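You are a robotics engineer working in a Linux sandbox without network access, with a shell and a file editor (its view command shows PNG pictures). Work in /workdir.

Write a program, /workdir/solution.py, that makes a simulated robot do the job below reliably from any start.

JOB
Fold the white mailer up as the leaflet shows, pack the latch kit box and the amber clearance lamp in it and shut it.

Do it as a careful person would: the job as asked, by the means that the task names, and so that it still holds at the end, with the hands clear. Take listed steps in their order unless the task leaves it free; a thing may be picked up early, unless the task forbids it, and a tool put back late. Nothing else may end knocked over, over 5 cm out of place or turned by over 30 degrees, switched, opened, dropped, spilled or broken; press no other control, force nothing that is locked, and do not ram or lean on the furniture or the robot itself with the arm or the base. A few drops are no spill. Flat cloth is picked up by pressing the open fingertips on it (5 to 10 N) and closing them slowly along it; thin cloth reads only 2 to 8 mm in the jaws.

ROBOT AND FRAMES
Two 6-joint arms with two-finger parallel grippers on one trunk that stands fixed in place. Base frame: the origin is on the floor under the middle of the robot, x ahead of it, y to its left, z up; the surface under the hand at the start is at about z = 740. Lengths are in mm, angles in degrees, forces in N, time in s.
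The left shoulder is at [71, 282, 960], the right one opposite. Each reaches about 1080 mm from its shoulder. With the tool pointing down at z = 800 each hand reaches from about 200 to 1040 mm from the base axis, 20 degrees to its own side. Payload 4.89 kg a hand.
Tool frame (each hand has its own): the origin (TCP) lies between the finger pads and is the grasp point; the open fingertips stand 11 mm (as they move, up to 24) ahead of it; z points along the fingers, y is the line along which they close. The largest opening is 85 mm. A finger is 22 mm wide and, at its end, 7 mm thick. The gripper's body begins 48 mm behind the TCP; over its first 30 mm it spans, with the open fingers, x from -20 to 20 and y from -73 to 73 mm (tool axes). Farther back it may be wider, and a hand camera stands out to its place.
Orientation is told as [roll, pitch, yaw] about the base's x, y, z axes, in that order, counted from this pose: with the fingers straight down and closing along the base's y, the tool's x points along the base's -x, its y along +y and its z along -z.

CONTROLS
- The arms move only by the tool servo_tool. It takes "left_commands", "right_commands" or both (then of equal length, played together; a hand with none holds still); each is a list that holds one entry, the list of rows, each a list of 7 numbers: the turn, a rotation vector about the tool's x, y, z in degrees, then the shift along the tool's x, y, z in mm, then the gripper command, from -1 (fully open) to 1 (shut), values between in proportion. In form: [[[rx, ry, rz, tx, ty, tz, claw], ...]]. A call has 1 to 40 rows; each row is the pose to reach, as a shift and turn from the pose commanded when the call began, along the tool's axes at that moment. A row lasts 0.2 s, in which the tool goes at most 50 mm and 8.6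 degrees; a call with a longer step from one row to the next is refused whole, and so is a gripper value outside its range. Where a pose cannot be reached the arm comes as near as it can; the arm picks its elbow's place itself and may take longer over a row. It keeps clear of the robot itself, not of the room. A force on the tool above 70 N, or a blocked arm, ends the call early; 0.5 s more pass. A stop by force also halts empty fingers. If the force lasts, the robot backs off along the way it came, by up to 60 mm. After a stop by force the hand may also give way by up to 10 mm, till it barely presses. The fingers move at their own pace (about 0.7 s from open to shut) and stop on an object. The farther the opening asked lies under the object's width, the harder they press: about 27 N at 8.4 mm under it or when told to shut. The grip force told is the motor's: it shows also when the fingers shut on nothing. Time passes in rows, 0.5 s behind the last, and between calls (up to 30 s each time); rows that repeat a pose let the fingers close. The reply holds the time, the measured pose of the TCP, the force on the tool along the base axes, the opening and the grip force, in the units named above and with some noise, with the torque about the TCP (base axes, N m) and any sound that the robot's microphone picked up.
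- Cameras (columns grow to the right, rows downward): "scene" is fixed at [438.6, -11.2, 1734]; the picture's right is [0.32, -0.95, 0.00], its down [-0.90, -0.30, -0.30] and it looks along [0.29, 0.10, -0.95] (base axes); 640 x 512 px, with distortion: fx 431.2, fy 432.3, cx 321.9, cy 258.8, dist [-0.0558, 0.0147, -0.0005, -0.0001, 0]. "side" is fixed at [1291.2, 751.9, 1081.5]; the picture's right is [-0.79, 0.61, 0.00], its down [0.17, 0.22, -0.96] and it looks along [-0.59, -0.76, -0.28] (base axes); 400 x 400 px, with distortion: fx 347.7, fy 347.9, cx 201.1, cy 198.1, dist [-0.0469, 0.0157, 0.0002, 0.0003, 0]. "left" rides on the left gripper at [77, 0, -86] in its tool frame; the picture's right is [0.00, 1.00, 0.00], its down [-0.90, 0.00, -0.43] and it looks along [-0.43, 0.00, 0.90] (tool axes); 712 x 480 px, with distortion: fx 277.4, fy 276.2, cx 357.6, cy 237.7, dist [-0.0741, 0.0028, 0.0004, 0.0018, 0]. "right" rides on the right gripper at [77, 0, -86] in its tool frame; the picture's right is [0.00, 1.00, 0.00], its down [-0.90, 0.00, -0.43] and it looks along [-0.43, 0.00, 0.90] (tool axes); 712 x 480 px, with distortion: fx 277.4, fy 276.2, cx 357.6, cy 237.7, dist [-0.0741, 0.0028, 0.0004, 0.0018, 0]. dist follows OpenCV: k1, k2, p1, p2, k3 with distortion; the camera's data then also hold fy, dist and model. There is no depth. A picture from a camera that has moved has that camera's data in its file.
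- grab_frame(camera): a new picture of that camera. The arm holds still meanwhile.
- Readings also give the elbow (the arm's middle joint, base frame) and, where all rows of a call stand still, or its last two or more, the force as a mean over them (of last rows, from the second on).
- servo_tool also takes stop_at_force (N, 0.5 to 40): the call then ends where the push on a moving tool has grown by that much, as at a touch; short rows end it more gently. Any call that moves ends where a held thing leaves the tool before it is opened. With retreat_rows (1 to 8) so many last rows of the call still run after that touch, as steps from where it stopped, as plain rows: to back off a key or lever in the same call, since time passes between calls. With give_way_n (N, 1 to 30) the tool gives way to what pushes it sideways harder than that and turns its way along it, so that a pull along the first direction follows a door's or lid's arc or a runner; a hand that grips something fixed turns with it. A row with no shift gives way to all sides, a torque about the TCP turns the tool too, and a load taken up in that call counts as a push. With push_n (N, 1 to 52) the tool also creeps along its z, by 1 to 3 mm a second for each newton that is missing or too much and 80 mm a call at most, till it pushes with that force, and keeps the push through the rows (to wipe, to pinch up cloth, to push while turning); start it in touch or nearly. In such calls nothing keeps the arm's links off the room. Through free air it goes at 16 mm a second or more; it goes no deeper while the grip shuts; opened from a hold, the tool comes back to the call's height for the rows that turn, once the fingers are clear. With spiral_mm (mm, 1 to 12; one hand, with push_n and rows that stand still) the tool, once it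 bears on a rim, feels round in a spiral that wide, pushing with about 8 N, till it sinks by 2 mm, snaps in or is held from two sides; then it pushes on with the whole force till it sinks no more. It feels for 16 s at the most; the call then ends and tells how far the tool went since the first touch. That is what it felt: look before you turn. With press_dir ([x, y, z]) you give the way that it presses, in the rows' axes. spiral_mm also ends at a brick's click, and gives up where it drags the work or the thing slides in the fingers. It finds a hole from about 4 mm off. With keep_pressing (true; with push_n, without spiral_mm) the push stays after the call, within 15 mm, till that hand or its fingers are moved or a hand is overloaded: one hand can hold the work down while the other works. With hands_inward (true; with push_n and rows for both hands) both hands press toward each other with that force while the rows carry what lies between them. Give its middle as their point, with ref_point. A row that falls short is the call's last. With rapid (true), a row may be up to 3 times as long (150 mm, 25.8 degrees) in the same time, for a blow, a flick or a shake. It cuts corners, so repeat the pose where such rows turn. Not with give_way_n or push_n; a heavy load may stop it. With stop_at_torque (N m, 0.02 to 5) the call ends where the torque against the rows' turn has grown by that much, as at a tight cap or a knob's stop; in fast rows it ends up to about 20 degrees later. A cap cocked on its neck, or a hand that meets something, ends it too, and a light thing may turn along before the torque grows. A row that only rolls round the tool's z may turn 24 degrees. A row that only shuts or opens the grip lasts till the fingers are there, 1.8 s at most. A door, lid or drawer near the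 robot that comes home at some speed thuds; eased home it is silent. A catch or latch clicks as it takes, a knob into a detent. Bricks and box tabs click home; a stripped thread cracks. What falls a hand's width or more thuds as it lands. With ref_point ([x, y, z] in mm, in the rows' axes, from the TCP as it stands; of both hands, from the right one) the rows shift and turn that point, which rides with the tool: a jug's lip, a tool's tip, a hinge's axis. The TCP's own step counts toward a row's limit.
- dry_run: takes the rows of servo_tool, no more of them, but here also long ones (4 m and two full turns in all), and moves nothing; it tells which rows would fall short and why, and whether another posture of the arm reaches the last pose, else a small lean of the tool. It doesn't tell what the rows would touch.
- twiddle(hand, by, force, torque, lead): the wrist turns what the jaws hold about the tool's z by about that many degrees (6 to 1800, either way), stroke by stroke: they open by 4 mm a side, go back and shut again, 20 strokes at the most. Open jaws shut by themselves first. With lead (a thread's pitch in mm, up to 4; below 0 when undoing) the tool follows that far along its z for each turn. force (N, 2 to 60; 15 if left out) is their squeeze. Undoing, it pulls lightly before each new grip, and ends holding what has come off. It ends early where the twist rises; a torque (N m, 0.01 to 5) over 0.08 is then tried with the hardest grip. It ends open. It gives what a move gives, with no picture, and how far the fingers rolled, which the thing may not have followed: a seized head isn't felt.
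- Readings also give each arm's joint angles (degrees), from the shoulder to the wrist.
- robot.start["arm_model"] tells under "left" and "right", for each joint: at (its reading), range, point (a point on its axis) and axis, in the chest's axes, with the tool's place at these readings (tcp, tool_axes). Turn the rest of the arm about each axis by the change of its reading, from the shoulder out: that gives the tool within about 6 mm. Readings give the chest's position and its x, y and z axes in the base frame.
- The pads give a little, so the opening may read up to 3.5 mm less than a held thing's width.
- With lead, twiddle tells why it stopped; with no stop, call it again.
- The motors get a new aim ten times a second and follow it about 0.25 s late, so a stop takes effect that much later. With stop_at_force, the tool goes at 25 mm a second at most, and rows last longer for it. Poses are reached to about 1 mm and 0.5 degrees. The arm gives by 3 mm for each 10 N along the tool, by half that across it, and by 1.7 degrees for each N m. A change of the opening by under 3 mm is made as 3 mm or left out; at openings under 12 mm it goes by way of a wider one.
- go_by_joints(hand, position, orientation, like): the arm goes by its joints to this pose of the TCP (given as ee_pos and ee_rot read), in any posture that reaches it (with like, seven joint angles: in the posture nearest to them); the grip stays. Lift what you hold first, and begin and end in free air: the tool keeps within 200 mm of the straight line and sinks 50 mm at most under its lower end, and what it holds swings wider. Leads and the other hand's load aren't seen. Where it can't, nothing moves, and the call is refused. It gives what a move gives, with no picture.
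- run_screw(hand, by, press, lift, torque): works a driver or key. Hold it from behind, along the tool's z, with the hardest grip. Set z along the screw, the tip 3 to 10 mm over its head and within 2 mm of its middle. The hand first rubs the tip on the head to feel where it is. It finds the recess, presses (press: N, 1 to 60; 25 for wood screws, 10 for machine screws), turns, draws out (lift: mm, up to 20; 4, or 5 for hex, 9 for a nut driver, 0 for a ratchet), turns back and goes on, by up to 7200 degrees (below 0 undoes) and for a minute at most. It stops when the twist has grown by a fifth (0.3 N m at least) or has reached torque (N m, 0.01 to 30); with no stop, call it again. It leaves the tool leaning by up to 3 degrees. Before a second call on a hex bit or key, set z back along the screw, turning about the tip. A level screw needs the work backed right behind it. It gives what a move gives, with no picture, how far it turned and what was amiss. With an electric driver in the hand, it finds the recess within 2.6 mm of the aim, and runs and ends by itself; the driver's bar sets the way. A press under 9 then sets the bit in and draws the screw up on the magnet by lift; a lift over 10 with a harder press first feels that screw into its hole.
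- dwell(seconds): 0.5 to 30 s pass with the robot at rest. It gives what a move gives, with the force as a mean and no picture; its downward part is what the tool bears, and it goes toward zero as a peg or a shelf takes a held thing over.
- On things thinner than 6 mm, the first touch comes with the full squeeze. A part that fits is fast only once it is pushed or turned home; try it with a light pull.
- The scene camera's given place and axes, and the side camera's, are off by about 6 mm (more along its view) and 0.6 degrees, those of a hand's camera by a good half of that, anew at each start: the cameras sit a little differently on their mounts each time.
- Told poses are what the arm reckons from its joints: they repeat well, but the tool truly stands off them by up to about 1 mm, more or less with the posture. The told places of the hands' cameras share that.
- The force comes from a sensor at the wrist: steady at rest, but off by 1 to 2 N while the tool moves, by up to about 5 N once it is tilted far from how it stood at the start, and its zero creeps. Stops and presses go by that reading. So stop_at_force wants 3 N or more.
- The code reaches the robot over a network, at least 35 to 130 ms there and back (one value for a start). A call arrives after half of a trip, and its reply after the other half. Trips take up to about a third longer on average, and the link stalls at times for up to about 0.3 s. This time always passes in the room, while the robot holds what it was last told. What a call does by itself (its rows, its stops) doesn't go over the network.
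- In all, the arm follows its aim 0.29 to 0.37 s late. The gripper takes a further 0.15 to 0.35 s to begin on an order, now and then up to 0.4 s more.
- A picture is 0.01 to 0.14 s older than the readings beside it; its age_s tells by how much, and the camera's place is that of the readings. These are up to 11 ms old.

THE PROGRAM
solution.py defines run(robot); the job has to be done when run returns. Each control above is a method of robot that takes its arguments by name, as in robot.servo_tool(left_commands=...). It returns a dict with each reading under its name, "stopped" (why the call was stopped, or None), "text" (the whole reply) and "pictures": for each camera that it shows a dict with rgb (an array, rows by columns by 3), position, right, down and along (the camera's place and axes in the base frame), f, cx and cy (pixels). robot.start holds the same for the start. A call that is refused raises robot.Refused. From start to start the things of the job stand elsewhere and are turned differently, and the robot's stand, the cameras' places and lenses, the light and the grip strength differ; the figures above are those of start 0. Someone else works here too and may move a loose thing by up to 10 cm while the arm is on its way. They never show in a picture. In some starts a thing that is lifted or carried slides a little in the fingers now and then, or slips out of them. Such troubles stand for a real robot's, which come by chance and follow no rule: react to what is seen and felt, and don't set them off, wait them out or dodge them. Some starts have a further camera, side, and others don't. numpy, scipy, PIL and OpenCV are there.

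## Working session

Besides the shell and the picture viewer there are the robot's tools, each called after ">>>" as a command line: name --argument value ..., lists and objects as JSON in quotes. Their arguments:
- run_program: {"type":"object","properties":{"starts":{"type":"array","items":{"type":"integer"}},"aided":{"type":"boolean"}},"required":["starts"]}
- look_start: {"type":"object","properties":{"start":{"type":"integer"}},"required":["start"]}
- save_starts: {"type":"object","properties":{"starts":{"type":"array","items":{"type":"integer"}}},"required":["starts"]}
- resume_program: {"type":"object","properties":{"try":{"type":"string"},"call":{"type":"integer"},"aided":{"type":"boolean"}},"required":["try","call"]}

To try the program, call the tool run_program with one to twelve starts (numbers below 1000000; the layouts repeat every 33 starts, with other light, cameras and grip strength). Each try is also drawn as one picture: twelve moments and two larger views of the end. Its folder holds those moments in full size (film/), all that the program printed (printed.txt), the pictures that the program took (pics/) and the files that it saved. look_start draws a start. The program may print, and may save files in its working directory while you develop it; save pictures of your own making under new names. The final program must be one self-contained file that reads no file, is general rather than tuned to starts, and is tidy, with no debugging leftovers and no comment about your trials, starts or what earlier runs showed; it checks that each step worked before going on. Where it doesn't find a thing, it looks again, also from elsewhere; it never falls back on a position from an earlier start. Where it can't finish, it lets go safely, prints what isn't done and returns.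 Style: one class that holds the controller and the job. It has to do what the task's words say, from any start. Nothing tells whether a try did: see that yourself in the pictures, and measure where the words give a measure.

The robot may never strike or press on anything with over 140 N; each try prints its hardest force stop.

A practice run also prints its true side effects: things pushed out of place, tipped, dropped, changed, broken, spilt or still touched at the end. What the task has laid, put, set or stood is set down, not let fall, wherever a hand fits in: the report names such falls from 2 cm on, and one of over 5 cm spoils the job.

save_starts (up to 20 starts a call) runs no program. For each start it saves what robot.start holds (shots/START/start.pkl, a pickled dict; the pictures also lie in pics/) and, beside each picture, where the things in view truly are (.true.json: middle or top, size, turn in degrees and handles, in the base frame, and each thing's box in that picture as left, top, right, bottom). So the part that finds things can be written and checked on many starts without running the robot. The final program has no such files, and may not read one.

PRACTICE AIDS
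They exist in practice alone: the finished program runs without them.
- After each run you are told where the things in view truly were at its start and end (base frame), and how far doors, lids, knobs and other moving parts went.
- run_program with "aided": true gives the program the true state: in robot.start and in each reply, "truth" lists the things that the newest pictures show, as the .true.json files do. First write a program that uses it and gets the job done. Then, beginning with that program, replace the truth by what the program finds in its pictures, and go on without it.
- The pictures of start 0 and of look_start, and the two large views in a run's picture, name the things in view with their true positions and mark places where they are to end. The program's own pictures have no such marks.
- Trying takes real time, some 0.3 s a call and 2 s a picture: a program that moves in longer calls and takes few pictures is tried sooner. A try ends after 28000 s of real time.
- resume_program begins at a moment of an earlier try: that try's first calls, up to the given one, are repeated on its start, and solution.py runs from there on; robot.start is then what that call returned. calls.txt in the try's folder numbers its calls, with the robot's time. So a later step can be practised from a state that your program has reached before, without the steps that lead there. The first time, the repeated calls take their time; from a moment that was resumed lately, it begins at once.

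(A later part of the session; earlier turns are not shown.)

```bash
cd /workdir && sed -n 760,1131p main.py
```

```text
        self._now('front 1', 'front')
        self.move(1, (vec(150, -130, 100), aim(Z, X)))
        self.break_crease(1, (-23, -117.5), -Y, 63, X, 56, 12)
        tip = self.pose(1)[0] - 45 * Y
        self.withdraw(1, (tip,), (vec(100, tip[1], 110),))
        return self.check('front wall', 26, 19, 60)

    @staticmethod
    def front_wall_pose(angle):
        point, normal = hinged(vec(-50, -54, HALF_CARD), -Y, angle, np.interp(angle, (60, 125, 160), (46, 52, 44)))
        tip, axes = against(point, normal, aim(lean(np.interp(angle, (80, 137), (50, 10)), -90), X))
        return vec(*tip[:2], max(tip[2], 7.)), axes

    def raise_front_wall(self):
        self.hold(-1, 'side flap')
        self._now('front 2', 'front lfe rfe')
        path = [self.front_wall_pose(angle) for angle in span(15, 160, 8)]
        self.move(1, (vec(100, -145, 90), path[0][1]), (vec(-50, -145, 30),))
        self.move(1, (vec(-50, -140, 7),), step=10)
        self.overbend(1, path, 13)
        self.withdraw(1, (vec(-50, -110, 100),))
        self.folds.update({'left front ear': -18, 'right front ear': -18})
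        return self.check('front wall', 88, 75, 100)

    @staticmethod
    def ear_pose(end, angle):
        """Outside an ear of the upright front (-1) or back (1) wall. It is pushed low down, lest the wall give."""
        if end > 0:
            forward, outward = np.interp(angle, (20, 45, 110), (-8, 0, 32)), np.interp(angle, (20, 60, 125), (50, 54, 20))
        else:
            forward, outward = np.interp(angle, (40, 90), (15, 7)), 18
        height, radius = np.interp(angle, (45, 90), (13, 26)), np.interp(angle, (45, 90), (41, 36))
        point = vec(90, 54 * end, height) + radius * (cos(angle) * X - sin(angle) * end * Y)
        return against(point, sin(angle) * X + cos(angle) * end * Y, rot(X, forward) @ aim(lean(outward), -Y))

    def fold_ear(self, side, end):
        self.hold(-side, 'side flap' if side > 0 else 'astride')
        self._now('ear', 'lr'[side > 0] + 'fb'[end > 0] + 'e')
        path = [self.ear_pose(end, angle) for angle in span(-30, 155, 10)]
        tip, axes = path[0]
        if end > 0:
            self.work(side, (vec(200, tip[1] + 20, 100), axes), (tip + vec(60, 20, 10),), (tip + 20 * Y,))
        else:
            self.work(side, (tip + vec(0, -20, 80), axes), (tip + vec(0, -20, 20),), (tip - 20 * Y,))
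        self.overbend(side, path, 10)
        self.withdraw(side, (path[10][0] + (vec(25, 0, 10) if end > 0 else vec(10, 0, 70)),))
        return self.check(f'{HAND[side]} {END[end]} ear', 87, 72, 100)

    def square_wall(self, end):
        """Folding the ears leaves a wall leaning out; the left hand stands it up again."""
        self.hold(1, 'astride')
        self._now('nudge', END[end])
        axes = rot(X, -15 * end) @ aim(lean(55 if end > 0 else 18), -Y)
        path = [against(*hinged(vec(68, 54 * end, HALF_CARD), end * Y, angle, 42), axes) for angle in span(62, 96, 8)]
        tip = path[0][0]
        way = [(vec(200, tip[1], 100), axes), (vec(160, tip[1], 50),)] if end > 0 else [(tip + 60 * Z, axes)]
        self.work(-1, *way, *path, hold=3)
        self.withdraw(-1, *path[::-1], *way[::-1])
        return self.check(f'{END[end]} wall', 89, 82, 95)

    def break_side(self, side):
        self.hold(-side, 'astride' if side < 0 else 'ridge')
        self._now('side 1', 'rin lin')
        self.break_crease(side, (225 * side, 0), X * side, 65, -Y, 58, 9)
        self.withdraw(side, (self.pose(side)[0] * (side, 1, 1) + 45 * X,))
        return self.check(f'{HAND[side]} inner wall', 23, 15, 55)

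    def raise_side(self, side):
        """Stands the outer wall up from under the bent inner wall, and tips the inner wall over the ears."""
        def tilted(tilt):
            return rot(X, 5) @ aim(lean(tilt), -Y)

        foot, crease, tip = vec(93.4, -20, HALF_CARD), vec(163.2, -20, HALF_CARD), vec(206, -20, 7.5)
        for _ in range(3):
            self.work(side, (tip + vec(44, 0, 45), tilted(50)))
            self.work(side, (tip + 39 * X,), step=12, hold=1)
            self.work(side, (tip,), step=5, stop_at_force=12)
            self._log('under', 1)
            if not self.last['stopped']:
                break
            caught = self.pose(side)[0] * (side, 1, 1) - crease
            self.overbend(side, [(crease + rot(-Y, angle) @ caught,) for angle in span(0, 48, 6)], 5)
        else:
            raise RuntimeError('the finger does not get under the side wall')
        path = [against(*hinged(hinged(foot, X, angle, 69.8)[0], X, angle + 36, 42 + angle / 10), tilted(50))
                for angle in span(0, 64, 8)]
        self.overbend(side, path, 7)
        path = [against(*hinged(foot, X, angle, 54), tilted(np.interp(angle, (60, 90), (56, 45))))
                for angle in span(21, 91, 7)]
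        self.work(side, *path, step=12, hold=2)
        self._log('outer', 1)
        path = []
        for angle in span(0, 65, 9):
            root = hinged(foot + 63 * Z, X, 90 + angle, 6.9)[0]
            point, normal = hinged(root, X, 112 + angle, np.interp(angle, (0, 60), (4, 9)))
            path.append(against(point - 2 * normal, normal, tilted(np.interp(angle, (0, 60), (30, 0)))))
        self.work(side, *path, hold=2)
        self._log('top', 1)

    def roll_side(self, side):
        """Rolls a side wall over the ears, pinches it double and presses its two tabs into the floor's slots."""
        def astride(inner, outer, height):
            return vec((inner + outer) / 2, -20, height), UPRIGHT, outer - inner

        self.hold(-side, 'astride' if side < 0 else 'ridge')
        self.raise_side(side)
        self.clicks = 0
        self.work(side, astride(72, 72, 71), astride(46, 108, 71), hold=3)
        self._log('open', 1)
        self.work(side, *[astride(*way) for way in ((46, 106, 62), (46, 102, 56), (50, 97, 46), (60, 96, 36))], step=5)
        for _ in range(3):
            self.work(side, astride(69, 96, 26), step=5, hold=2)
            self._log('down', 1)
            self.work(side, astride(79, 95.5, 29), astride(90, 90, 32), step=1, hold=4)
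            self._log('shut', 1)
            self.work(side, astride(90, 90, 28), astride(78, 102, 28), hold=2)
            self.work(side, astride(78, 102, 80), astride(86, 86, 80), hold=2)
            self.work(side, astride(86, 86, 69))
            self.press(side, 26, first=2.)
            if self.clicks < 2:
                self.press(side, 14, limit=6.)
            self._log('home', 1)
            self.work(side, astride(86, 86, 80))
            if self.clicks >= 2:
                break
            self.work(side, astride(60, 104, 80), hold=3)
            self.work(side, astride(60, 100, 40), step=5)
        self.withdraw(side, (vec(86, -20, 100),))
        locked = {f'{HAND[side]} {name}': angle for name, angle in LOCKED.items()}
        self.folds.update(locked)
        if not self.check(f'{HAND[side]} outer wall', 89.6, 80, 92) or self.clicks < 2:
            return False
        self.folds.update(locked)
        self.locked |= set(locked)
        return self.locate()

    # ---------------------------------------------------------------- packing

    def grasp_axes(self, side, centre, along):
        """Tool axes for a grasp across a thing, pitched as for packing if that is in reach, else further."""
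        home = unit((self.local(vec(60, -420 * side, 0)) - centre) * (1, 1, 0))
        along = along * np.sign(along @ home)
        aside = np.cross(Z, along) * np.sign(np.cross(Z, along) @ home)
        for pitch, roll in ((20, 0), (32, 0), (45, 0), (30, 10), (45, 12), (55, 20)):
            axes = aim(cos(roll) * (cos(pitch) * Z + sin(pitch) * along) + sin(roll) * aside, along)
            if self.reaches(side, (centre + 80 * Z, axes, 85), (centre + 7 * Z - 12 * home, axes, 70)):
                return axes, (pitch, roll) == (20, 0)
        raise RuntimeError('a thing lies out of reach')

    def pick(self, thing, seen):
        """Takes a thing off the bench and tells whether it is held as packing wants it."""
        side, width = THINGS[thing]['side'], THINGS[thing]['width']
        for _ in range(4):
            centre = seen[0]
            axes, handy = self.grasp_axes(side, *seen)
            self.move(side, (centre + 80 * Z, axes, 85), hold=2)
            seen = self.spot(self.look(HAND[side]), thing, centre, 170, 1.) or self.find(thing)
            self._seen(thing, seen)
            if np.linalg.norm(seen[0] - centre) < 15 and np.linalg.norm(self.pose(side)[0][:2] - centre[:2]) < 5:
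                break
        else:
            raise RuntimeError(f'the {thing} is not seen well enough')
        axes, handy = self.grasp_axes(side, *seen)
        tip = seen[0] + Z * (3 + sag(axes, width))
        self.move(side, (tip + 24 * Z, axes, width + 22))
        self.feel_to(side, tip)
        self.grip(side, width - 12)
        self._log('grip')
        if abs(self.opening(side) - width) > 7:
            raise RuntimeError(f'the {thing} is not between the fingers')
        self.carrying = thing
        self.shift(side, 25 * Z, step=12)
        return handy

    def set_down(self, thing, tip, clearance):
        side = THINGS[thing]['side']
        self.feel_to(side, tip - 5 * Z, 5, slack=20)
        self._log('down')
        self.carrying = None
        self.grip(side, THINGS[thing]['width'] + clearance)

    def lay_down(self, thing, place):
        """Sets a thing on the bench, pointing at the arm that has it."""
        side = THINGS[thing]['side']
        tip, axes, _ = self.pose(side)
        home = self.local(vec(60, -420 * side, 0)) - place
        level = np.cross(axes[:, 1], Z) * np.sign(np.cross(axes[:, 1], Z) @ axes[:, 0])
        turn = np.degrees(np.arctan2(np.cross(level, home)[2], level @ home))
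        self.move(side, (place + tip[2] * Z, rot(Z, turn) @ axes), step=25)
        self.set_down(thing, place + (tip[2] - 25) * Z, 22)
        self.shift(side, 90 * Z)

    def look_in(self, thing):
        """The middle of a thing that lies on the mailer's floor, or None."""
        side = THINGS[thing]['side']
        self.move(side, (vec(THINGS[thing]['slot'], -22, 170), aim(Z, -Y), 85), hold=2)
        seen = self.spot(self.locate()[side > 0], thing, 0 * X, 100, 1., 2 * HALF_CARD)
        self._seen(thing, seen)
        self.withdraw(side)
        return seen[0] if seen else None

    def fetch(self, thing):
        """Brings a thing low over the bench and sets it down in the mailer. A far one is first laid nearer."""
        side, slot, gate, aside = (THINGS[thing][key] for key in ('side', 'slot', 'gate', 'aside'))
        seen = self.find(thing)
        self.work(side, (vec(260, -20, 140),))
        if not self.pick(thing, seen):
            self.lay_down(thing, vec(*aside, 0))
            if not self.pick(thing, (vec(*aside, 0), self.pose(side)[1][:, 0] * (1, 1, 0))):
                raise RuntimeError(f'the {thing} is not held well')
        self.fetched.add(thing)
        x, y, z = self.pose(side)[0]
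        self.move(side, (vec(side * max(side * x, side * gate[0]), y, z),), (vec(*gate, z), PACKING), step=25, hold=2)
        tip = self.pose(side)[0]
        held = self.spot(self.locate()[side > 0], thing, tip, 70, 1., tip[2] - 7)
        self._seen(thing, held)
        if not held or np.linalg.norm((held[0] - tip)[:2]) > 8:
            raise RuntimeError(f'the {thing} has shifted in the fingers')
        place = vec(slot, 3.5, 7 + 2 * HALF_CARD)
        self.move(side, (vec(*gate, 90),), (vec(gate[0], 0, 90),), (vec(slot, 0, 90),), (place + vec(0, -2, 72),), step=25)
        self.feel_to(side, place + 20 * Z, 5)
        self.set_down(thing, place, 7)
        self.move(side, (place + vec(0, -4, 30),), (vec(slot, -20, 100),))

    def pack(self, thing):
        """Packs a thing, unless it lies in the mailer already, and moves it clear of the wings' and the flap's way."""
        side, berth = THINGS[thing]['side'], vec(THINGS[thing]['berth'], 4, 0)
        self.release()
        at = self.look_in(thing) if thing in self.fetched else None
        if at is None:
            self.fetch(thing)
            at = self.look_in(thing)
        if at is not None and (np.abs(at - berth) > (9, 7, 1)).any():
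            self.hold(-side, 'ridge')
            top = at + Z * (18 + 2 * HALF_CARD + sag(PACKING))
            self.move(side, (at + vec(0, -15, 110), PACKING, 0), (top + 10 * Z,))
            self.press(side, 7, first=8.)
            self._log('on top')
            self.shift(side, 1.08 * (berth - at), step=5, hold=2)
            self._log('dragged')
            self.shift(side, vec(0, -20, 90))
            self.withdraw(side)
            self.release()
            at = self.look_in(thing)
        return at is not None and (np.abs(at - berth) <= (9, 7, 1)).all()

    # ---------------------------------------------------------------- shutting

    @staticmethod
    def wing_pose(angle):
        point = vec(82, 57.5, 114) + 44 * (cos(angle) * X - sin(angle) * Y)
        axes = rot(X, np.interp(angle, (30, 150), (0, 24))) @ aim(lean(20), -Y)
        return against(point, sin(angle) * X + cos(angle) * Y, axes)

    def fold_wing(self, side):
        self.hold(-side, 'ridge')
        self._now('wing', 'lr'[side > 0] + 'wing')
        path = [self.wing_pose(angle) for angle in span(-15, 163, 10)]
        tip, axes = path[0]
        self.work(side, (vec(200, tip[1] + 10, 120), axes), (tip + 10 * Y,))
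        self.overbend(side, path, 10)
        self.withdraw(side)
        return self.check(f'{HAND[side]} wing', 95, 87, 105)

    @staticmethod
    def flap_crease(lid):
        """The middle of the tuck flap's crease, with the lid turned forward from upright by `lid`."""
        return hinged(vec(0, 54, 64.4), Y, 90 + lid, 104.5)[0]

    def fold_flap(self):
        """A push would only tip the lid, so the left hand pinches the tuck flap and twists it about its crease."""
        self.hold(1, 'ridge')
        self._now('flap', 'flap lid')
        path = []
        for angle in span(0, 88, 8):
            lid = self.folds['lid'] - angle / 8
            out = hinged(0, Y, 90 + lid + angle, 1.)[0]
            path.append((self.flap_crease(lid) + 35 * X + 26 * out, aim(out, X)))
        tip, axes = path[0]
        self.work(-1, (vec(170, -20, 255), axes), (tip + 60 * Z, axes, 44))
        self.feel_to(-1, tip * (-1, 1, 1), 6)
        self.grip(-1, 0)
        self._log('pinched')
        self.overbend(-1, path, 5)
        self.grip(-1, 30)
        tip, axes = path[-5]
        self.withdraw(-1, (tip - 50 * axes[:, 2],), (vec(170, -30, 220),))
        return self.check('tuck flap', 50, 30, 70)

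    def tuck_pose(self, lid, flap, radius, gap=None):
        """One fingertip on the tuck flap and, unless an opening is given, the other on the lid."""
        point, normal = hinged(self.flap_crease(lid), Y, 90 + lid + flap, radius)
        _, front, height = point + normal * HALF_CARD
        gap = gap or 54 - ((height - 64.4) * sin(lid) - HALF_CARD) / cos(lid) - front
        return vec(15, front + gap / 2, height), aim(Z, X), gap

    def shut(self):
        """The fingers straddle the flap's crease: one bends the flap in past the front wall, the other lowers the lid."""
        self.release()
        self.hold(1, 'ridge')
        self._now('shut', 'flap lid')
        tip, axes, gap = self.tuck_pose(-8, 35, 44, 70)
        self.work(-1, (vec(150, -20, 250), axes), (tip + 40 * Z, axes, gap))
        self.work(-1, *[self.tuck_pose(-8, flap, 40, 70) for flap in span(35, 112, 10)], hold=2)
        self._log('down', 1)
        path = [self.tuck_pose(lid, 112, np.interp(lid, (45, 70), (36, 26))) for lid in span(-6, 70, 4)]
        (_, y, _), axes, gap = path[-1]
        self.work(-1, *path, (vec(15, y, 70),), (vec(15, y, 67),), hold=2)
        self._log('in', 1)
        y += gap / 2 - 48
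        self.work(-1, (vec(15, y + 3, 67), axes, 84), hold=3)
        self.work(-1, (vec(15, y, 62),), step=2, hold=2)
        self._log('low', 1)
        self.work(-1, (vec(15, y, 90),), (vec(18, -38, 90), axes, 0), hold=2)
        self.work(-1, (vec(18, -38, 68),), step=4)
        self.press(-1, 15)
        self._log('pressed', 1)
        self.withdraw(-1, (vec(18, -38, 110),))
        self.release()
        self.folds['tuck flap'] = 89
        return self.check('lid', 91, 85, 92)

    # ---------------------------------------------------------------- the job

    def plan(self):
        """The steps in the leaflet's order; each tells whether it worked."""
        steps = [('choose a place', self.choose_place), ('lay the lamp aside', self.clear_lamp),
                 ('lay the blank ready', self.slide), ('check the cameras', self.calibrate),
                 ('raise the back wall', self.raise_back_wall), ('bend the front wall', self.break_front_wall),
                 ('raise the front wall', self.raise_front_wall)]
        steps += [(f'fold the {HAND[side]} {END[end]} ear', self.fold_ear, side, end)
                  for side in (1, -1) for end in (1, -1)]
        steps += [(f'square the {END[end]} wall', self.square_wall, end) for end in END]
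        for side, hand in HAND.items():
            steps += [(f'bend the {hand} wall', self.break_side, side), (f'lock the {hand} wall', self.roll_side, side)]
        steps += [(f'pack the {thing}', self.pack, thing) for thing in THINGS]
        steps += [(f'fold the {HAND[side]} wing', self.fold_wing, side) for side in (1, -1)]
        return steps + [('fold the tuck flap', self.fold_flap), ('shut the lid', self.shut)]

    def safely(self, step, *arguments):
        """What a step returns, or False if it runs into trouble."""
        try:
            return step(*arguments)
        except (RuntimeError, self.robot.Refused) as trouble:
            print('Trouble:', trouble)
            self._trouble()
            self.troubled = True
            return False

    def attempt(self, step, *arguments):
        if self.troubled:
            self.leave()
            self.troubled = False
            if self.calibrated and self.safely(self.restore) is False:
                return False
        return self.safely(step, *arguments)

    def run(self):
        steps = self.plan()
        for number, (what, *step) in enumerate(steps):
            self._step(what)
            if not any(self.attempt(*step) for _ in range(4)):
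                print('Not done:', ', '.join(what for what, *_ in steps[number:]))
                break
        else:
            print('The mailer is folded, packed and shut.')
        self._step('END')
        self.leave()


def run(robot):
    MailerJob(robot).run()
```

```bash
cd /workdir && cat dev.py; cat show.py mont.py
```

```text
import pickle, time, traceback
np.set_printoptions(precision=1, suppress=True, linewidth=200)
SHORT = lambda n: ''.join(w[0] for w in n.split()[:-1]).upper() + n.split()[-1]


class Dev(MailerJob):
    def __init__(self, robot):
        super().__init__(robot)
        self.states, self.T, self.log, self.npic = {}, {}, [], [0]
        if STATE: self.__dict__.update(pickle.loads(STATE))

    def plan(self):
        steps = super().plan(); names = [s[0] for s in steps]
        a = names.index(FIRST) if FIRST else 0
        return steps[a:names.index(LAST) + 1 if LAST else None]

    def run(self):
        super().run()
        pickle.dump(self.log, open('log.pkl', 'wb'))

    def attempt(self, step, *a):
        self.tries = getattr(self, 'tries', 0) + 1
        if self.tries > TRIES: return False
        ok = super().attempt(step, *a)
        if not ok: print('  FAILED', step.__name__, a)
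        return ok

    def leave(self):
        if LAST and self.ended: return
        super().leave()

    def _step(self, what):
        self.tries = 0; self.ended = what == 'END'
        n = self.robot._n - 1 + OFFSET
        keep = ('origin', 'yaw', 'wanted', 'sent', 'gap', 'folds', 'mounts', 'holding', 'carrying', 'goal', 'locked', 'calibrated', 'fetched', 'troubled')
        self.states[what] = self.states[n] = n, what, pickle.dumps({k: self.__dict__[k] for k in keep if k in self.__dict__})
        pickle.dump(self.states, open('state.pkl', 'wb')); pickle.dump(self.log, open('log.pkl', 'wb'))
        print(f'== {what} #{n} t={self.last.get("clock", 0):.0f}')

    def look(self, camera):
        grab = self.robot.grab_frame
        r = grab(camera=camera)
        self.T.update({t['name'].replace('white mailer ', '').replace('lid wing', 'wing'): t for t in r.get('truth', [])})
        class R: grab_frame = staticmethod(lambda camera: r)
        robot, self.robot = self.robot, R
        try: view = super().look(camera)
        finally: self.robot = robot
        view['index'] = self.npic[0]; self.npic[0] += 1
        return view

    def true_frame(self):
        T = self.T
        A, B = ([(0, 0)], [T['white mailer']['centre'][:2]]) if 'white mailer' in T else ([], [])
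        flat = lambda n: n in T and abs(T[n]['now']) < 2
        piv = {'front wall': (0, -53.9), 'back wall': (0, 53.9), 'left outer wall': (-93.4, 0), 'right outer wall': (93.4, 0)}
        for sd, k in (('left', -1), ('right', 1)):
            if flat(sd + ' outer wall'): piv[sd + ' wall top'] = (k * 156.3, 0); piv[sd + ' inner wall'] = (k * 163.2, 0)
            if flat('front wall'): piv[sd + ' front ear'] = (k * 89.8, -86.2)
            if flat('back wall'):
                piv[sd + ' back ear'] = (k * 89.8, 86.3); piv['lid'] = (0, 116.9)
        for n, p in piv.items():
            if n in T: A.append(p); B.append(T[n]['pivot'][:2])
        if len(A) < 2: return None
        A, B = np.array(A) @ [1, 1j], np.array(B) @ [1, 1j]
        r = np.sum((B - B.mean()) * np.conj(A - A.mean())); r /= abs(r); c = B.mean() - r * A.mean()
        return vec(c.real, c.imag, np.degrees(np.angle(r)))

    def fit(self, views, *a, **k):
        entry = dict(kind='fit', total=self.npic, views=[(v['index'], v['camera']) for v in views], origin=self.origin.copy(), yaw=self.yaw, folds=dict(self.folds),
                     mounts={c: m.copy() for c, m in self.mounts.items()}, a=a, k=k, truth=self.true_frame(), angles={n: t['now'] for n, t in self.T.items() if 'now' in t})
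        self.log.append(entry)
        return super().fit(views, *a, **k)

    def _fitted(self, folds, hits, misses, doubt, total):
        t = self.true_frame()
        err = '' if t is None else f'ERR {(self.origin - vec(*t[:2], 0))[:2] @ self.axes[:2, :2]} {(self.yaw - t[2] + 180) % 360 - 180:.1f}'
        if t is not None and not VERBOSE and np.linalg.norm(self.origin[:2] - t[:2]) < 1.5 and np.abs(total[:3]).max() < 2 and misses < 0.1 * hits: return
        print(f'   fit {self.origin[:2]} {self.yaw:.1f} moved {total[:3]} n {hits}/{misses} sd {doubt.max():.2f}', err)
        if np.abs(total[-18:]).max() > 0.1: print('   mounts', *[np.round(m, 2).tolist() for m in self.mounts.values()], self.origin[2])

    def locate(self, *a, **k):
        self.T = {}
        return super().locate(*a, **k)

    def survey(self):
        self.T = {}
        return super().survey()

    def check(self, name, expected, *a, **k):
        ok = super().check(name, expected, *a, **k)
        if not ok and LENIENT:
            print('   CHECK WOULD FAIL', name); self.folds[name] = self.T.get(name, {}).get('now', expected); return True
        return ok

    def _scanned(self, name, angles, scores, lead):
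        self.log.append(dict(kind='scan', name=name, scores=scores))
        print(f'   scan {name}: {angles[scores.argmax()]:.1f} lead {lead:.0f} true', self.T.get(name, {}).get('now'), self.angles())

    def angles(self):
        return ' '.join(f"{SHORT(n)}={t['now']:.0f}/{self.folds.get(n, 0):.0f}" for n, t in sorted(self.T.items()) if 'now' in t and (abs(t['now'] - self.folds.get(n, 0)) > 2.5))

    def _log(self, tag, look=0):
        extra = ''
        if look and LOOK:
            self.T = {}
            for cam in ('scene', 'side', 'left', 'right'):
                try: self.look(cam)
                except self.robot.Refused: pass
            extra = self.angles()
        print('  ', tag, *[f"{HAND[s][0]} {self.pose(s, True)[0]} F{self.force(s)} g{self.opening(s):.1f}" for s in HAND if np.linalg.norm(self.pose(s)[0] - mirror(s, READY[0])[0]) > 20], extra)

    def _note(self, *a):
        if not VERBOSE and a[0] in ('search', 'blob'): return
        print('  ', *[round(float(x), 1) if isinstance(x, (float, np.floating)) else x for x in a])

    def _seen(self, thing, seen):
        t = self.T.get(thing)
        print('   seen', thing, seen and (seen[0][:2], round(np.degrees(np.arctan2(seen[1][1], seen[1][0])) % 180, 1)),
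              'true', t and (self.local(vec(*t['centre'])), round((t['yaw'] - self.yaw) % 180, 1), t.get('tilt')))

    def _reply(self):
        stop = self.last['stopped']
        if stop and 'as was asked' not in stop: print('   !!', stop)
        for l in self.last['text'].split('\n'):
            if 'heard' in l or 'reach' in l: print('   **', l)

    def _trouble(self):
        print('   at', ' < '.join(f'{f.name}:{f.lineno}' for f in traceback.extract_tb(__import__('sys').exc_info()[2])[::-1]))
        self._log('trouble', 1)

    def _now(self, *a, **k): pass


def run(robot):
    global CAMS
    CAMS = list(robot.start['pictures']) if not OFFSET else ['side']
    import sys, io
    real = sys.stdout; sys.stdout = open('dev.txt', 'w', buffering=1)
    try: Dev(robot).run()
    finally:
        sys.stdout = real
        L = open('dev.txt').read().splitlines()
        print('\n'.join(l[:110] for l in L if l.startswith(('Trouble', '  FAILED', 'Not done', 'The mailer')))[:500])
"""show.py run fit-index [name=angle ...]: the model over the pictures of one fit"""
from lib import *
import sys
def entry(run,k):
    r,_,n=run.partition('/'); d=glob.glob(f'/workdir/runs/{int(r):03d}_*{n and "start"+n}')[0]; log=[e for e in pickle.load(open(d+'/log.pkl','rb')) if e['kind']=='fit']
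    e=log[k]; s=job(); s.origin,s.yaw,s.folds,s.mounts=e['origin'].copy(),e['yaw'],dict(e['folds']),{c:m.copy() for c,m in e['mounts'].items()}
    P=sorted(p for p in glob.glob(d+'/pics/*.png') if not p.split('/')[-1].startswith('000'))
    P=P[-(max(i for x in log for i,c in x['views'])+1 if 'total' not in e else log[-1]['total'][0]):]
    views=[view(s,P[i]) for i,c in e['views']]; assert all(v['camera']==c for v,(i,c) in zip(views,e['views']))
    return s,views,e,len(log)
if __name__=='__main__':
    s,views,e,n=entry(sys.argv[1],int(sys.argv[2])); print(n,'fits; truth',e['truth'],{k:v for k,v in e['angles'].items() if abs(v)>1},'\nmodel',{k:v for k,v in s.folds.items() if v})
    for a in sys.argv[3:]:
        if '=' in a: k,v=a.split('='); s.folds[k.replace('_',' ')]=float(v)
    if 'true' in sys.argv: s.folds.update({k:v for k,v in e['angles'].items() if k in s.folds})
    if 'nofit' not in sys.argv: s.fit(views)
    sheet([draw(s,v,k=1.1) for v in views[:4]],2)
import sys,cv2,numpy as np,glob
# mont.py run out cols scale pattern-or-names
r,_,n=sys.argv[1].partition('/'); run=glob.glob(f'/workdir/runs/{int(r):03d}_*{n and "start"+n}')[0]; cols=int(sys.argv[2]); sc=float(sys.argv[3])
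fs=sorted(glob.glob(run+'/pics/*.png')); fs=[f for f in fs if '/000_' not in f]
sel=sys.argv[4] if len(sys.argv)>4 else ':'
if sel=='film': fs=sorted(glob.glob(run+'/film/*.png'))
elif ':' in sel: fs=eval(f'fs[{sel}]')
else: fs=[fs[int(k)] for k in sel.split(',')]
ims=[]
for f in fs:
    im=cv2.imread(f)
    if 'side' in f: im=cv2.resize(im[110:330,40:366],(712,480),interpolation=cv2.INTER_CUBIC)
    if 'scene' in f and len(sys.argv)>5:
        x,y=map(int,sys.argv[5].split(',')); im=cv2.resize(im[y-100:y+100,x-148:x+148],(712,480),interpolation=cv2.INTER_CUBIC)
    c=np.zeros((480,712,3),'u1'); im=im[:480,:712]; c[:im.shape[0],:im.shape[1]]=im
    c=cv2.resize(c,None,fx=sc,fy=sc,interpolation=cv2.INTER_AREA); cv2.putText(c,f.split('/')[-1][:-4],(5,18),0,.6,(0,0,255),2); ims.append(c)
while len(ims)%cols: ims.append(ims[0]*0)
cv2.imwrite('/workdir/v/a.png',np.vstack([np.hstack(ims[i:i+cols]) for i in range(0,len(ims),cols)]))
```

```bash
cd /workdir && awk '/== fold the right wing/,0' runs/048_start5/dev.txt | cut -c1-220; echo ------; awk '/== fold the tuck/,0' runs/048_start3/dev.txt | cut -c1-220
```

```text
== fold the right wing #437 t=808
   held l [-98.3 -13.   61.6] F[-0.3 -2.1 20.8] g49.6 
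   over l [-98.4 -12.8  61.3] F[-0.8 -2.4 21.6] g49.3 r [ 43.5  32.3 114.7] F[ 1.6 -2.   2.2] g0.0 
   scan right wing: 92.5 lead 15 true 93.7 
== fold the left wing #461 t=848
   !! stopped in row 3 (left hand): the held thing left the tool; the commanded pose is now the measured one
   held r [ 97.2 -12.7  62.3] F[ 3.1 -2.3 26.1] g51.2 
   over l [-43.4  32.2 113.9] F[-1.4 -0.4 -0.2] g0.0 r [ 97.2 -12.6  62.2] F[ 4.8 -2.1 26.4] g50.9 
   scan left wing: 92.5 lead 10 true 94.1 
== fold the tuck flap #487 t=897
   pinched l [-35.9  66.4 195.2] F[-0.9  0.3 -0.7] g2.9 r [ 97.7 -12.7  62.2] F[ 3.  -1.8 24.1] g50.9 
   over l [-35.4  58.3 174.1] F[-2.4 -2.   3.5] g2.9 r [ 97.7 -12.6  62.1] F[ 2.6 -1.  23.6] g50.9 
   scan tuck flap: 32.5 lead 37 true 49.9 
== shut the lid #498 t=930
   !! stopped in row 4 (right hand): the held thing left the tool; the commanded pose is now the measured one
   held r [ 97.1 -12.6  61.2] F[ 4.8 -3.1 28.1] g49.6 
   fit [647.2 -16. ] -105.6 moved [-2.3  2.5  0.4] n 483/3 sd 0.20 ERR [-0.  -0.8] 0.0
   down l [-15.8  63.1 161.9] F[-0.4 -0.3  4.2] g71.0 r [ 99.1 -15.8  61.1] F[ 5.4 -2.2 26.6] g49.6 
   in l [-16.4  -9.9  75.7] F[ -2.9 -12.7  17.4] g79.4 r [ 99.  -15.5  60.9] F[ 4.8 -0.3 25. ] g49.3 
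   !! stopped in row 3 (left hand): the held thing left the tool; the commanded pose is now the measured one
   low l [-16.1 -14.8  66.6] F[-3.3  3.2  8.8] g83.5 r [ 99.2 -14.9  60.7] F[ 4.8 -1.5 27.4] g49.6 
   pressed l [-18.2 -38.2  67.8] F[-2.  -4.9 19.8] g0.0 r [ 99.2 -14.2  60.2] F[ 3.4  1.5 24.9] g49.6 
   !! stopped in row 4 (right hand): the held thing left the tool; the commanded pose is now the measured one
   fit [650.9 -15.2] -107.0 moved [-1.8  3.3 -1.4] n 247/1 sd 0.27 ERR [-0.7 -0.3] -0.1
   scan lid: 49.7 lead -33 true None 
   scan lid: 59.7 lead -43 true None Tflap=43/89
   scan lid: 59.7 lead -57 true None Tflap=43/89
  FAILED shut ()
   held r [ 96.7 -14.4  63.5] F[ 1.8 -1.8 24.1] g48.0 
   down l [-14.8  64.5 158.6] F[-0.   0.7 -0.5] g70.4 r [ 97.2 -14.2  63.5] F[ 1.9 -1.4 24.9] g48.0 
   in l [-14.9  -6.8  69. ] F[-0.4 -1.   5.3] g76.8 r [ 97.1 -14.2  63.4] F[ 1.8 -1.2 24. ] g48.0 
   low l [-14.7 -14.2  65.4] F[-0.9  4.1  5.8] g85.1 r [ 97.1 -14.2  63.4] F[ 1.8 -1.5 24.1] g48.0 
   pressed l [-18.2 -38.1  67.9] F[-1.9 -3.2 17.9] g0.0 r [ 97.3 -13.1  62.6] F[ 3.3  0.5 21.3] g48.0 
   !! stopped in row 3 (right hand): the held thing left the tool; the commanded pose is now the measured one
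   fit [653.1 -15.2] -108.2 moved [-1.1  2.4 -1.1] n 247/1 sd 0.28 ERR [-0.8 -0.1] -0.1
   scan lid: 84.5 lead -1 true None 
   scan lid: 84.5 lead -2 true None Tflap=43/89
   scan lid: 84.5 lead -4 true None Tflap=43/89
  FAILED shut ()
   held r [ 97.4 -13.2  62.5] F[ 4.9 -1.4 24.1] g49.9 
   down l [-15.   63.6 160.1] F[-0.9  0.2 -0.6] g70.1 r [ 97.5 -13.1  62.5] F[ 4.  -1.6 23.7] g49.9 
   in l [-15.   -8.3  69.7] F[-2.6 -2.7  6.5] g78.1 r [ 97.5 -13.1  62.4] F[ 3.8 -1.4 23.3] g49.6 
   low l [-14.8 -15.7  65.7] F[-1.   2.1  5.2] g84.8 r [ 97.5 -13.1  62.4] F[ 4.  -1.5 23.4] g49.9 
   pressed l [-18.3 -38.4  67.8] F[-2.3 -4.2 18.2] g0.0 r [ 97.3 -12.   61.8] F[ 3.8  0.3 21.2] g49.9 
   !! stopped in row 3 (right hand): the held thing left the tool; the commanded pose is now the measured one
   fit [655.7 -15.4] -109.3 moved [-1.1  2.6 -1.1] n 268/1 sd 0.29 ERR [-0.5 -0.5] 0.2
   scan lid: 84.5 lead -4 true None 
   scan lid: 84.5 lead -2 true None Tflap=40/89
   scan lid: 59.7 lead -14 true None Tflap=40/89
  FAILED shut ()
   held r [ 97.5 -13.4  62.1] F[ 3.6 -1.2 25.5] g51.2 
   down l [-14.2  64.1 159.8] F[-0.7 -0.  -0.9] g70.4 r [ 97.6 -12.9  62. ] F[ 3.3 -0.9 24.6] g51.2 
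   in l [-14.1  -6.5  69.5] F[-0.6 -0.3  4.4] g76.8 r [ 97.6 -12.9  62. ] F[ 3.2 -0.9 24.1] g51.2 
   low l [-14.3 -15.1  65.9] F[-1.6  4.2  4.4] g84.8 r [ 97.7 -13.1  61.6] F[ 3.3 -0.6 24.2] g51.2 
   pressed l [-17.4 -38.1  68. ] F[-2.1 -3.9 16.8] g0.0 r [ 97.7 -11.6  60.9] F[ 2.   2.2 20.2] g51.2 
   !! stopped in row 3 (right hand): the held thing left the tool; the commanded pose is now the measured one
   fit [658.8 -15.1] -111.0 moved [-1.4  2.9 -1.5] n 214/1 sd 0.27 ERR [-0.9 -0.2] 0.0
   scan lid: 87.0 lead 4 true None Tflap=40/89
   scan lid: 87.0 lead 2 true None Tflap=40/89
   scan lid: 59.7 lead -1 true None Tflap=40/89
  FAILED shut ()
Not done: shut the lid
== END #664 t=1270
------
== fold the tuck flap #490 t=864
   pinched l [-34.9  68.7 193.3] F[-0.7  0.2 -0.4] g2.9 r [ 98.7 -13.2  61.9] F[ 2.  -3.1 22.9] g51.9 
   over l [-34.9  59.9 174.2] F[ 0.7 -9.9  6.1] g2.9 r [ 98.7 -13.   61.8] F[ 1.9 -2.6 22.3] g51.9 
   scan tuck flap: 27.5 lead -5 true 49.2 
   scan tuck flap: 50.0 lead 43 true 49.2 
== shut the lid #504 t=906
   !! stopped in row 3 (right hand): the held thing left the tool; the commanded pose is now the measured one
   held r [ 96.5 -13.8  63.1] F[ 0.8 -3.3 22.1] g51.7 
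   down l [-14.9  62.6 162.6] F[-1.3 -1.3  5.1] g70.4 r [ 97.1 -13.7  62.9] F[ 0.9 -2.4 21.4] g51.7 
   in l [-14.8  -5.5  72.1] F[0.1 3.1 9.5] g79.2 r [ 97.2 -13.6  62.5] F[ 1.2 -2.2 20.5] g51.7 
   low l [-14.6 -16.5  65.6] F[-0.   1.2  5.9] g85.6 r [ 97.3 -13.6  62.4] F[ 1.4 -2.1 20.3] g51.7 
   pressed l [-17.8 -39.2  61.2] F[-1.3 -2.7 15.2] g0.0 r [ 97.5 -13.6  62.4] F[ 1.9 -2.  19.9] g51.7 
   !! stopped in row 3 (right hand): the held thing left the tool; the commanded pose is now the measured one
   scan lid: 92.0 lead 29 true None 
The mailer is folded, packed and shut.
== END #542 t=974
```

```bash
cd /workdir && cut -c1-220 runs/048_start22/dev.txt; ls runs/048_start22
```

```text
== choose a place #0 t=0
   fit [806.1 165.5] -145.0 moved [-1.  -1.1 -1. ] n 382/0 sd 0.31 
   goal (array([655., -10., 740.]), -105.0) [0.  0.  0.6 0.  0.  0.  0.  0. ]
== lay the lamp aside #2 t=3
   seen amber clearance lamp (array([293.6,  42. ]), np.float64(7.4)) true (array([294. ,  41.3,   9. ]), np.float64(7.0), 0)
   grip l [ 111.6 -462.2  260.2] F[-0.4  0.3 -0.1] g0.0 r [293.4  41.8   6.8] F[-1.9  1.1 -0.8] g36.0 
   down l [ 111.5 -462.2  260.1] F[0.  0.2 0.1] g0.0 r [485.8   9.1   7. ] F[-1.8  1.6  0.6] g36.0 
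== lay the blank ready #18 t=23
   fit [806.1 165.5] -145.0 moved [ 0.8 -0.9 -0. ] n 381/0 sd 0.32 
   drag [224.5  57.1   0. ] 40.0
   pressed l [-110.4  -28.5    3.2] F[ 1.1 -0.7  9.9] g0.0 r [111.  110.6   5.1] F[0.3 0.5 9.2] g0.0 
   dragged l [188.4 -35.6   3.3] F[-5.5 -1.3 11.9] g0.0 r [245.5 218.6   2.8] F[-2.6 -1.   5.2] g0.0 
   fit [668.5  30.5] -118.3 moved [-1.5 -0.7 -0.3] n 378/0 sd 0.29 
   drag [42.1  7.3  0. ] 13.3
   pressed l [-121.3   -5.3    4.1] F[ 0.5 -1.1  8.8] g0.0 r [123.   86.    4.4] F[ 0.9  0.  10.2] g0.0 
   dragged l [-70.6 -28.9   4. ] F[-2.9  2.3  8.2] g0.0 r [142.  122.    4.5] F[-0.8 -4.  10.3] g0.0 
   fit [655.  -11.3] -104.8 moved [ 0.4 -0.6  1.4] n 381/0 sd 0.31 ERR [ 0.1 13.4] 0.1
   drag [-1.3 -0.4  0. ] -0.2
== check the cameras #58 t=94
   fit [655.  -11.3] -104.8 moved [ 1.1 -2.6 -0. ] n 382/0 sd 0.31 ERR [ 0.1 13.5] 0.1
== raise the back wall #69 t=108
   held r [41.4 88.1  9. ] F[ 1.4 -2.1 23.5] g0.0 
   edge -3.6 0.1
   edge l [ -35.4 -120.     0.5] F[-3.5 -8.3  0. ] g0.0 r [41.5 89.1  8.9] F[ 1.   1.7 22.7] g0.0 
   arc l [-34.5 -40.  141.9] F[ 0.1 -0.8 -0.2] g0.0 r [41.7 90.3  8.6] F[ 1.1  3.8 22.7] g0.0 
   scan back wall: 5.0 lead -182 true 5.8 Bwall=6/20
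   scan back wall: 5.0 lead -326 true 5.8 Bwall=6/20
  FAILED raise_back_wall ()
   held r [38.2 87.7  8.7] F[ 1.9 -2.1 21.2] g0.0 
   edge 4.5 0.0
   edge l [ -35.8 -128.    -0.1] F[-2.7 -9.2  1.6] g0.0 r [38.4 88.   8.9] F[ 1.5  1.7 20.5] g0.0 
   arc l [-34.9 -47.  141.7] F[ 1.1 -0.1 -0.1] g0.0 r [38.3 88.6  9. ] F[ 1.1  2.2 20.7] g0.0 
   scan back wall: 5.0 lead -224 true 5.8 Bwall=6/20
   scan back wall: 5.0 lead -374 true 5.8 Bwall=6/20
  FAILED raise_back_wall ()
   held r [40.1 88.5  8.9] F[ 2.  -1.8 21.7] g0.0 
   edge 3.9 -0.1
   edge l [ -35.6 -127.6    0. ] F[ -3.  -11.4   0.8] g0.0 r [40.4 89.8  9. ] F[ 1.7  4.2 19.8] g0.0 
   arc l [-34.8 -46.8 141.7] F[-0.  -0.7  0.3] g0.0 r [40.5 90.2  9. ] F[ 1.5  4.6 19.7] g0.0 
   scan back wall: 7.5 lead -187 true 7.5 Bwall=8/20
   scan back wall: 5.0 lead -316 true 7.5 Bwall=8/20
  FAILED raise_back_wall ()
   held r [39.6 88.5  8.9] F[ 1.6 -1.4 21.2] g0.0 
   edge 4.3 -0.3
   edge l [ -35.8 -127.5    0. ] F[-1.9 -9.4  2.9] g0.0 r [40.1 88.6  8.9] F[ 1.   1.5 20.2] g0.0 
   arc l [-34.7 -48.  141.1] F[ 0.4 -0.7 -0.2] g0.0 r [40.  88.9  8.9] F[ 1.   1.9 20.4] g0.0 
   scan back wall: 5.0 lead -226 true 5.8 Bwall=6/20
   scan back wall: 5.0 lead -377 true 5.8 Bwall=6/20
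  FAILED raise_back_wall ()
Not done: raise the back wall, bend the front wall, raise the front wall, fold the right back ear, fold the right front ear, fold the left back ear, fold the left front ear, square the front wall, square the back wall, b
== END #245 t=418
calls.txt
dev.txt
film
film.png
log.pkl
pics
printed.txt
solution.py
state.pkl
```

```bash
cd /workdir && awk '/== lay the blank/,/== bend the front/' runs/048_start3/dev.txt | cut -c1-220; awk '/== lay the blank/,/== bend the front/' runs/047_start22/dev.txt | cut -c1-220; cat runs/048_start22/printed.txt | head; python3 mont.py 48/22 4 0.55 film
```

```text
== lay the blank ready #18 t=22
   fit [737.2  71.9] -146.1 moved [-1.1  1.   0. ] n 377/0 sd 0.27 
   drag [79.2 15.3  0. ] 41.1
   pressed l [-109.7  -30.3    4.2] F[ 1.6 -2.1 10.9] g0.0 r [110.2 110.2   4.1] F[ 1.3 -1.3 10.9] g0.0 
   dragged l [ 32.8 -83.9   4.3] F[-2.8 -0.8  9.9] g0.0 r [ 82.7 173.2   4.3] F[ 4.8 -1.4  9.8] g0.0 
   fit [689.7  25.4] -112.7 moved [0.9 0.8 0.4] n 377/0 sd 0.26 
   drag [13.3 -4.9  0. ] 7.7
   pressed l [-123.2   -1.2    3.8] F[ 0.7 -4.  11.3] g0.0 r [124.5  80.4   4.7] F[ 0.6 -1.3  9.1] g0.0 
   dragged l [-108.1  -23.6    4.1] F[-2.8  1.8  9.5] g0.0 r [125.4  91.8   4.6] F[ 1.5 -4.9 10.3] g0.0 
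   fit [679.4  16.1] -105.5 moved [0.4 0.8 1.2] n 378/0 sd 0.26 
   drag [0.9 0.8 0. ] 0.5
== check the cameras #58 t=93
   fit [679.4  16.1] -105.5 moved [ 1.  -0.8  0. ] n 378/0 sd 0.26 
== raise the back wall #69 t=107
   held r [40.3 88.1  8.8] F[ 1.5 -6.9 22.9] g0.0 
   edge -2.6 -0.2
   edge l [ -35.9 -120.2   -0.1] F[-2.8 -7.9  0.3] g0.0 r [40.4 89.8  9.1] F[ 0.8 -1.5 22. ] g0.0 
   arc l [-35.9 -41.3 143. ] F[-1.8 -4.6  3.9] g0.0 r [40.5 90.8  8.9] F[ 0.3  1.5 21.7] g0.0 
   scan back wall: 20.0 lead 155 true 19.5 
   over l [ -0.3 -45.4   6.6] F[-0.6 -6.1 24.6] g0.0 r [49.8 15.  31. ] F[ 2.3 10.4 26.1] g0.0 
   scan back wall: 90.0 lead 239 true 89.7 
== bend the front wall #123 t=216
  FAILED raise_back_wall ()
  FAILED raise_back_wall ()
  FAILED raise_back_wall ()
  FAILED raise_back_wall ()
Not done: raise the back wall, bend the front wall, raise the front wall, fold the right back ear, fold the riawk: fatal: cannot open file `runs/047_start22/dev.txt' for reading: No such file or directory
```

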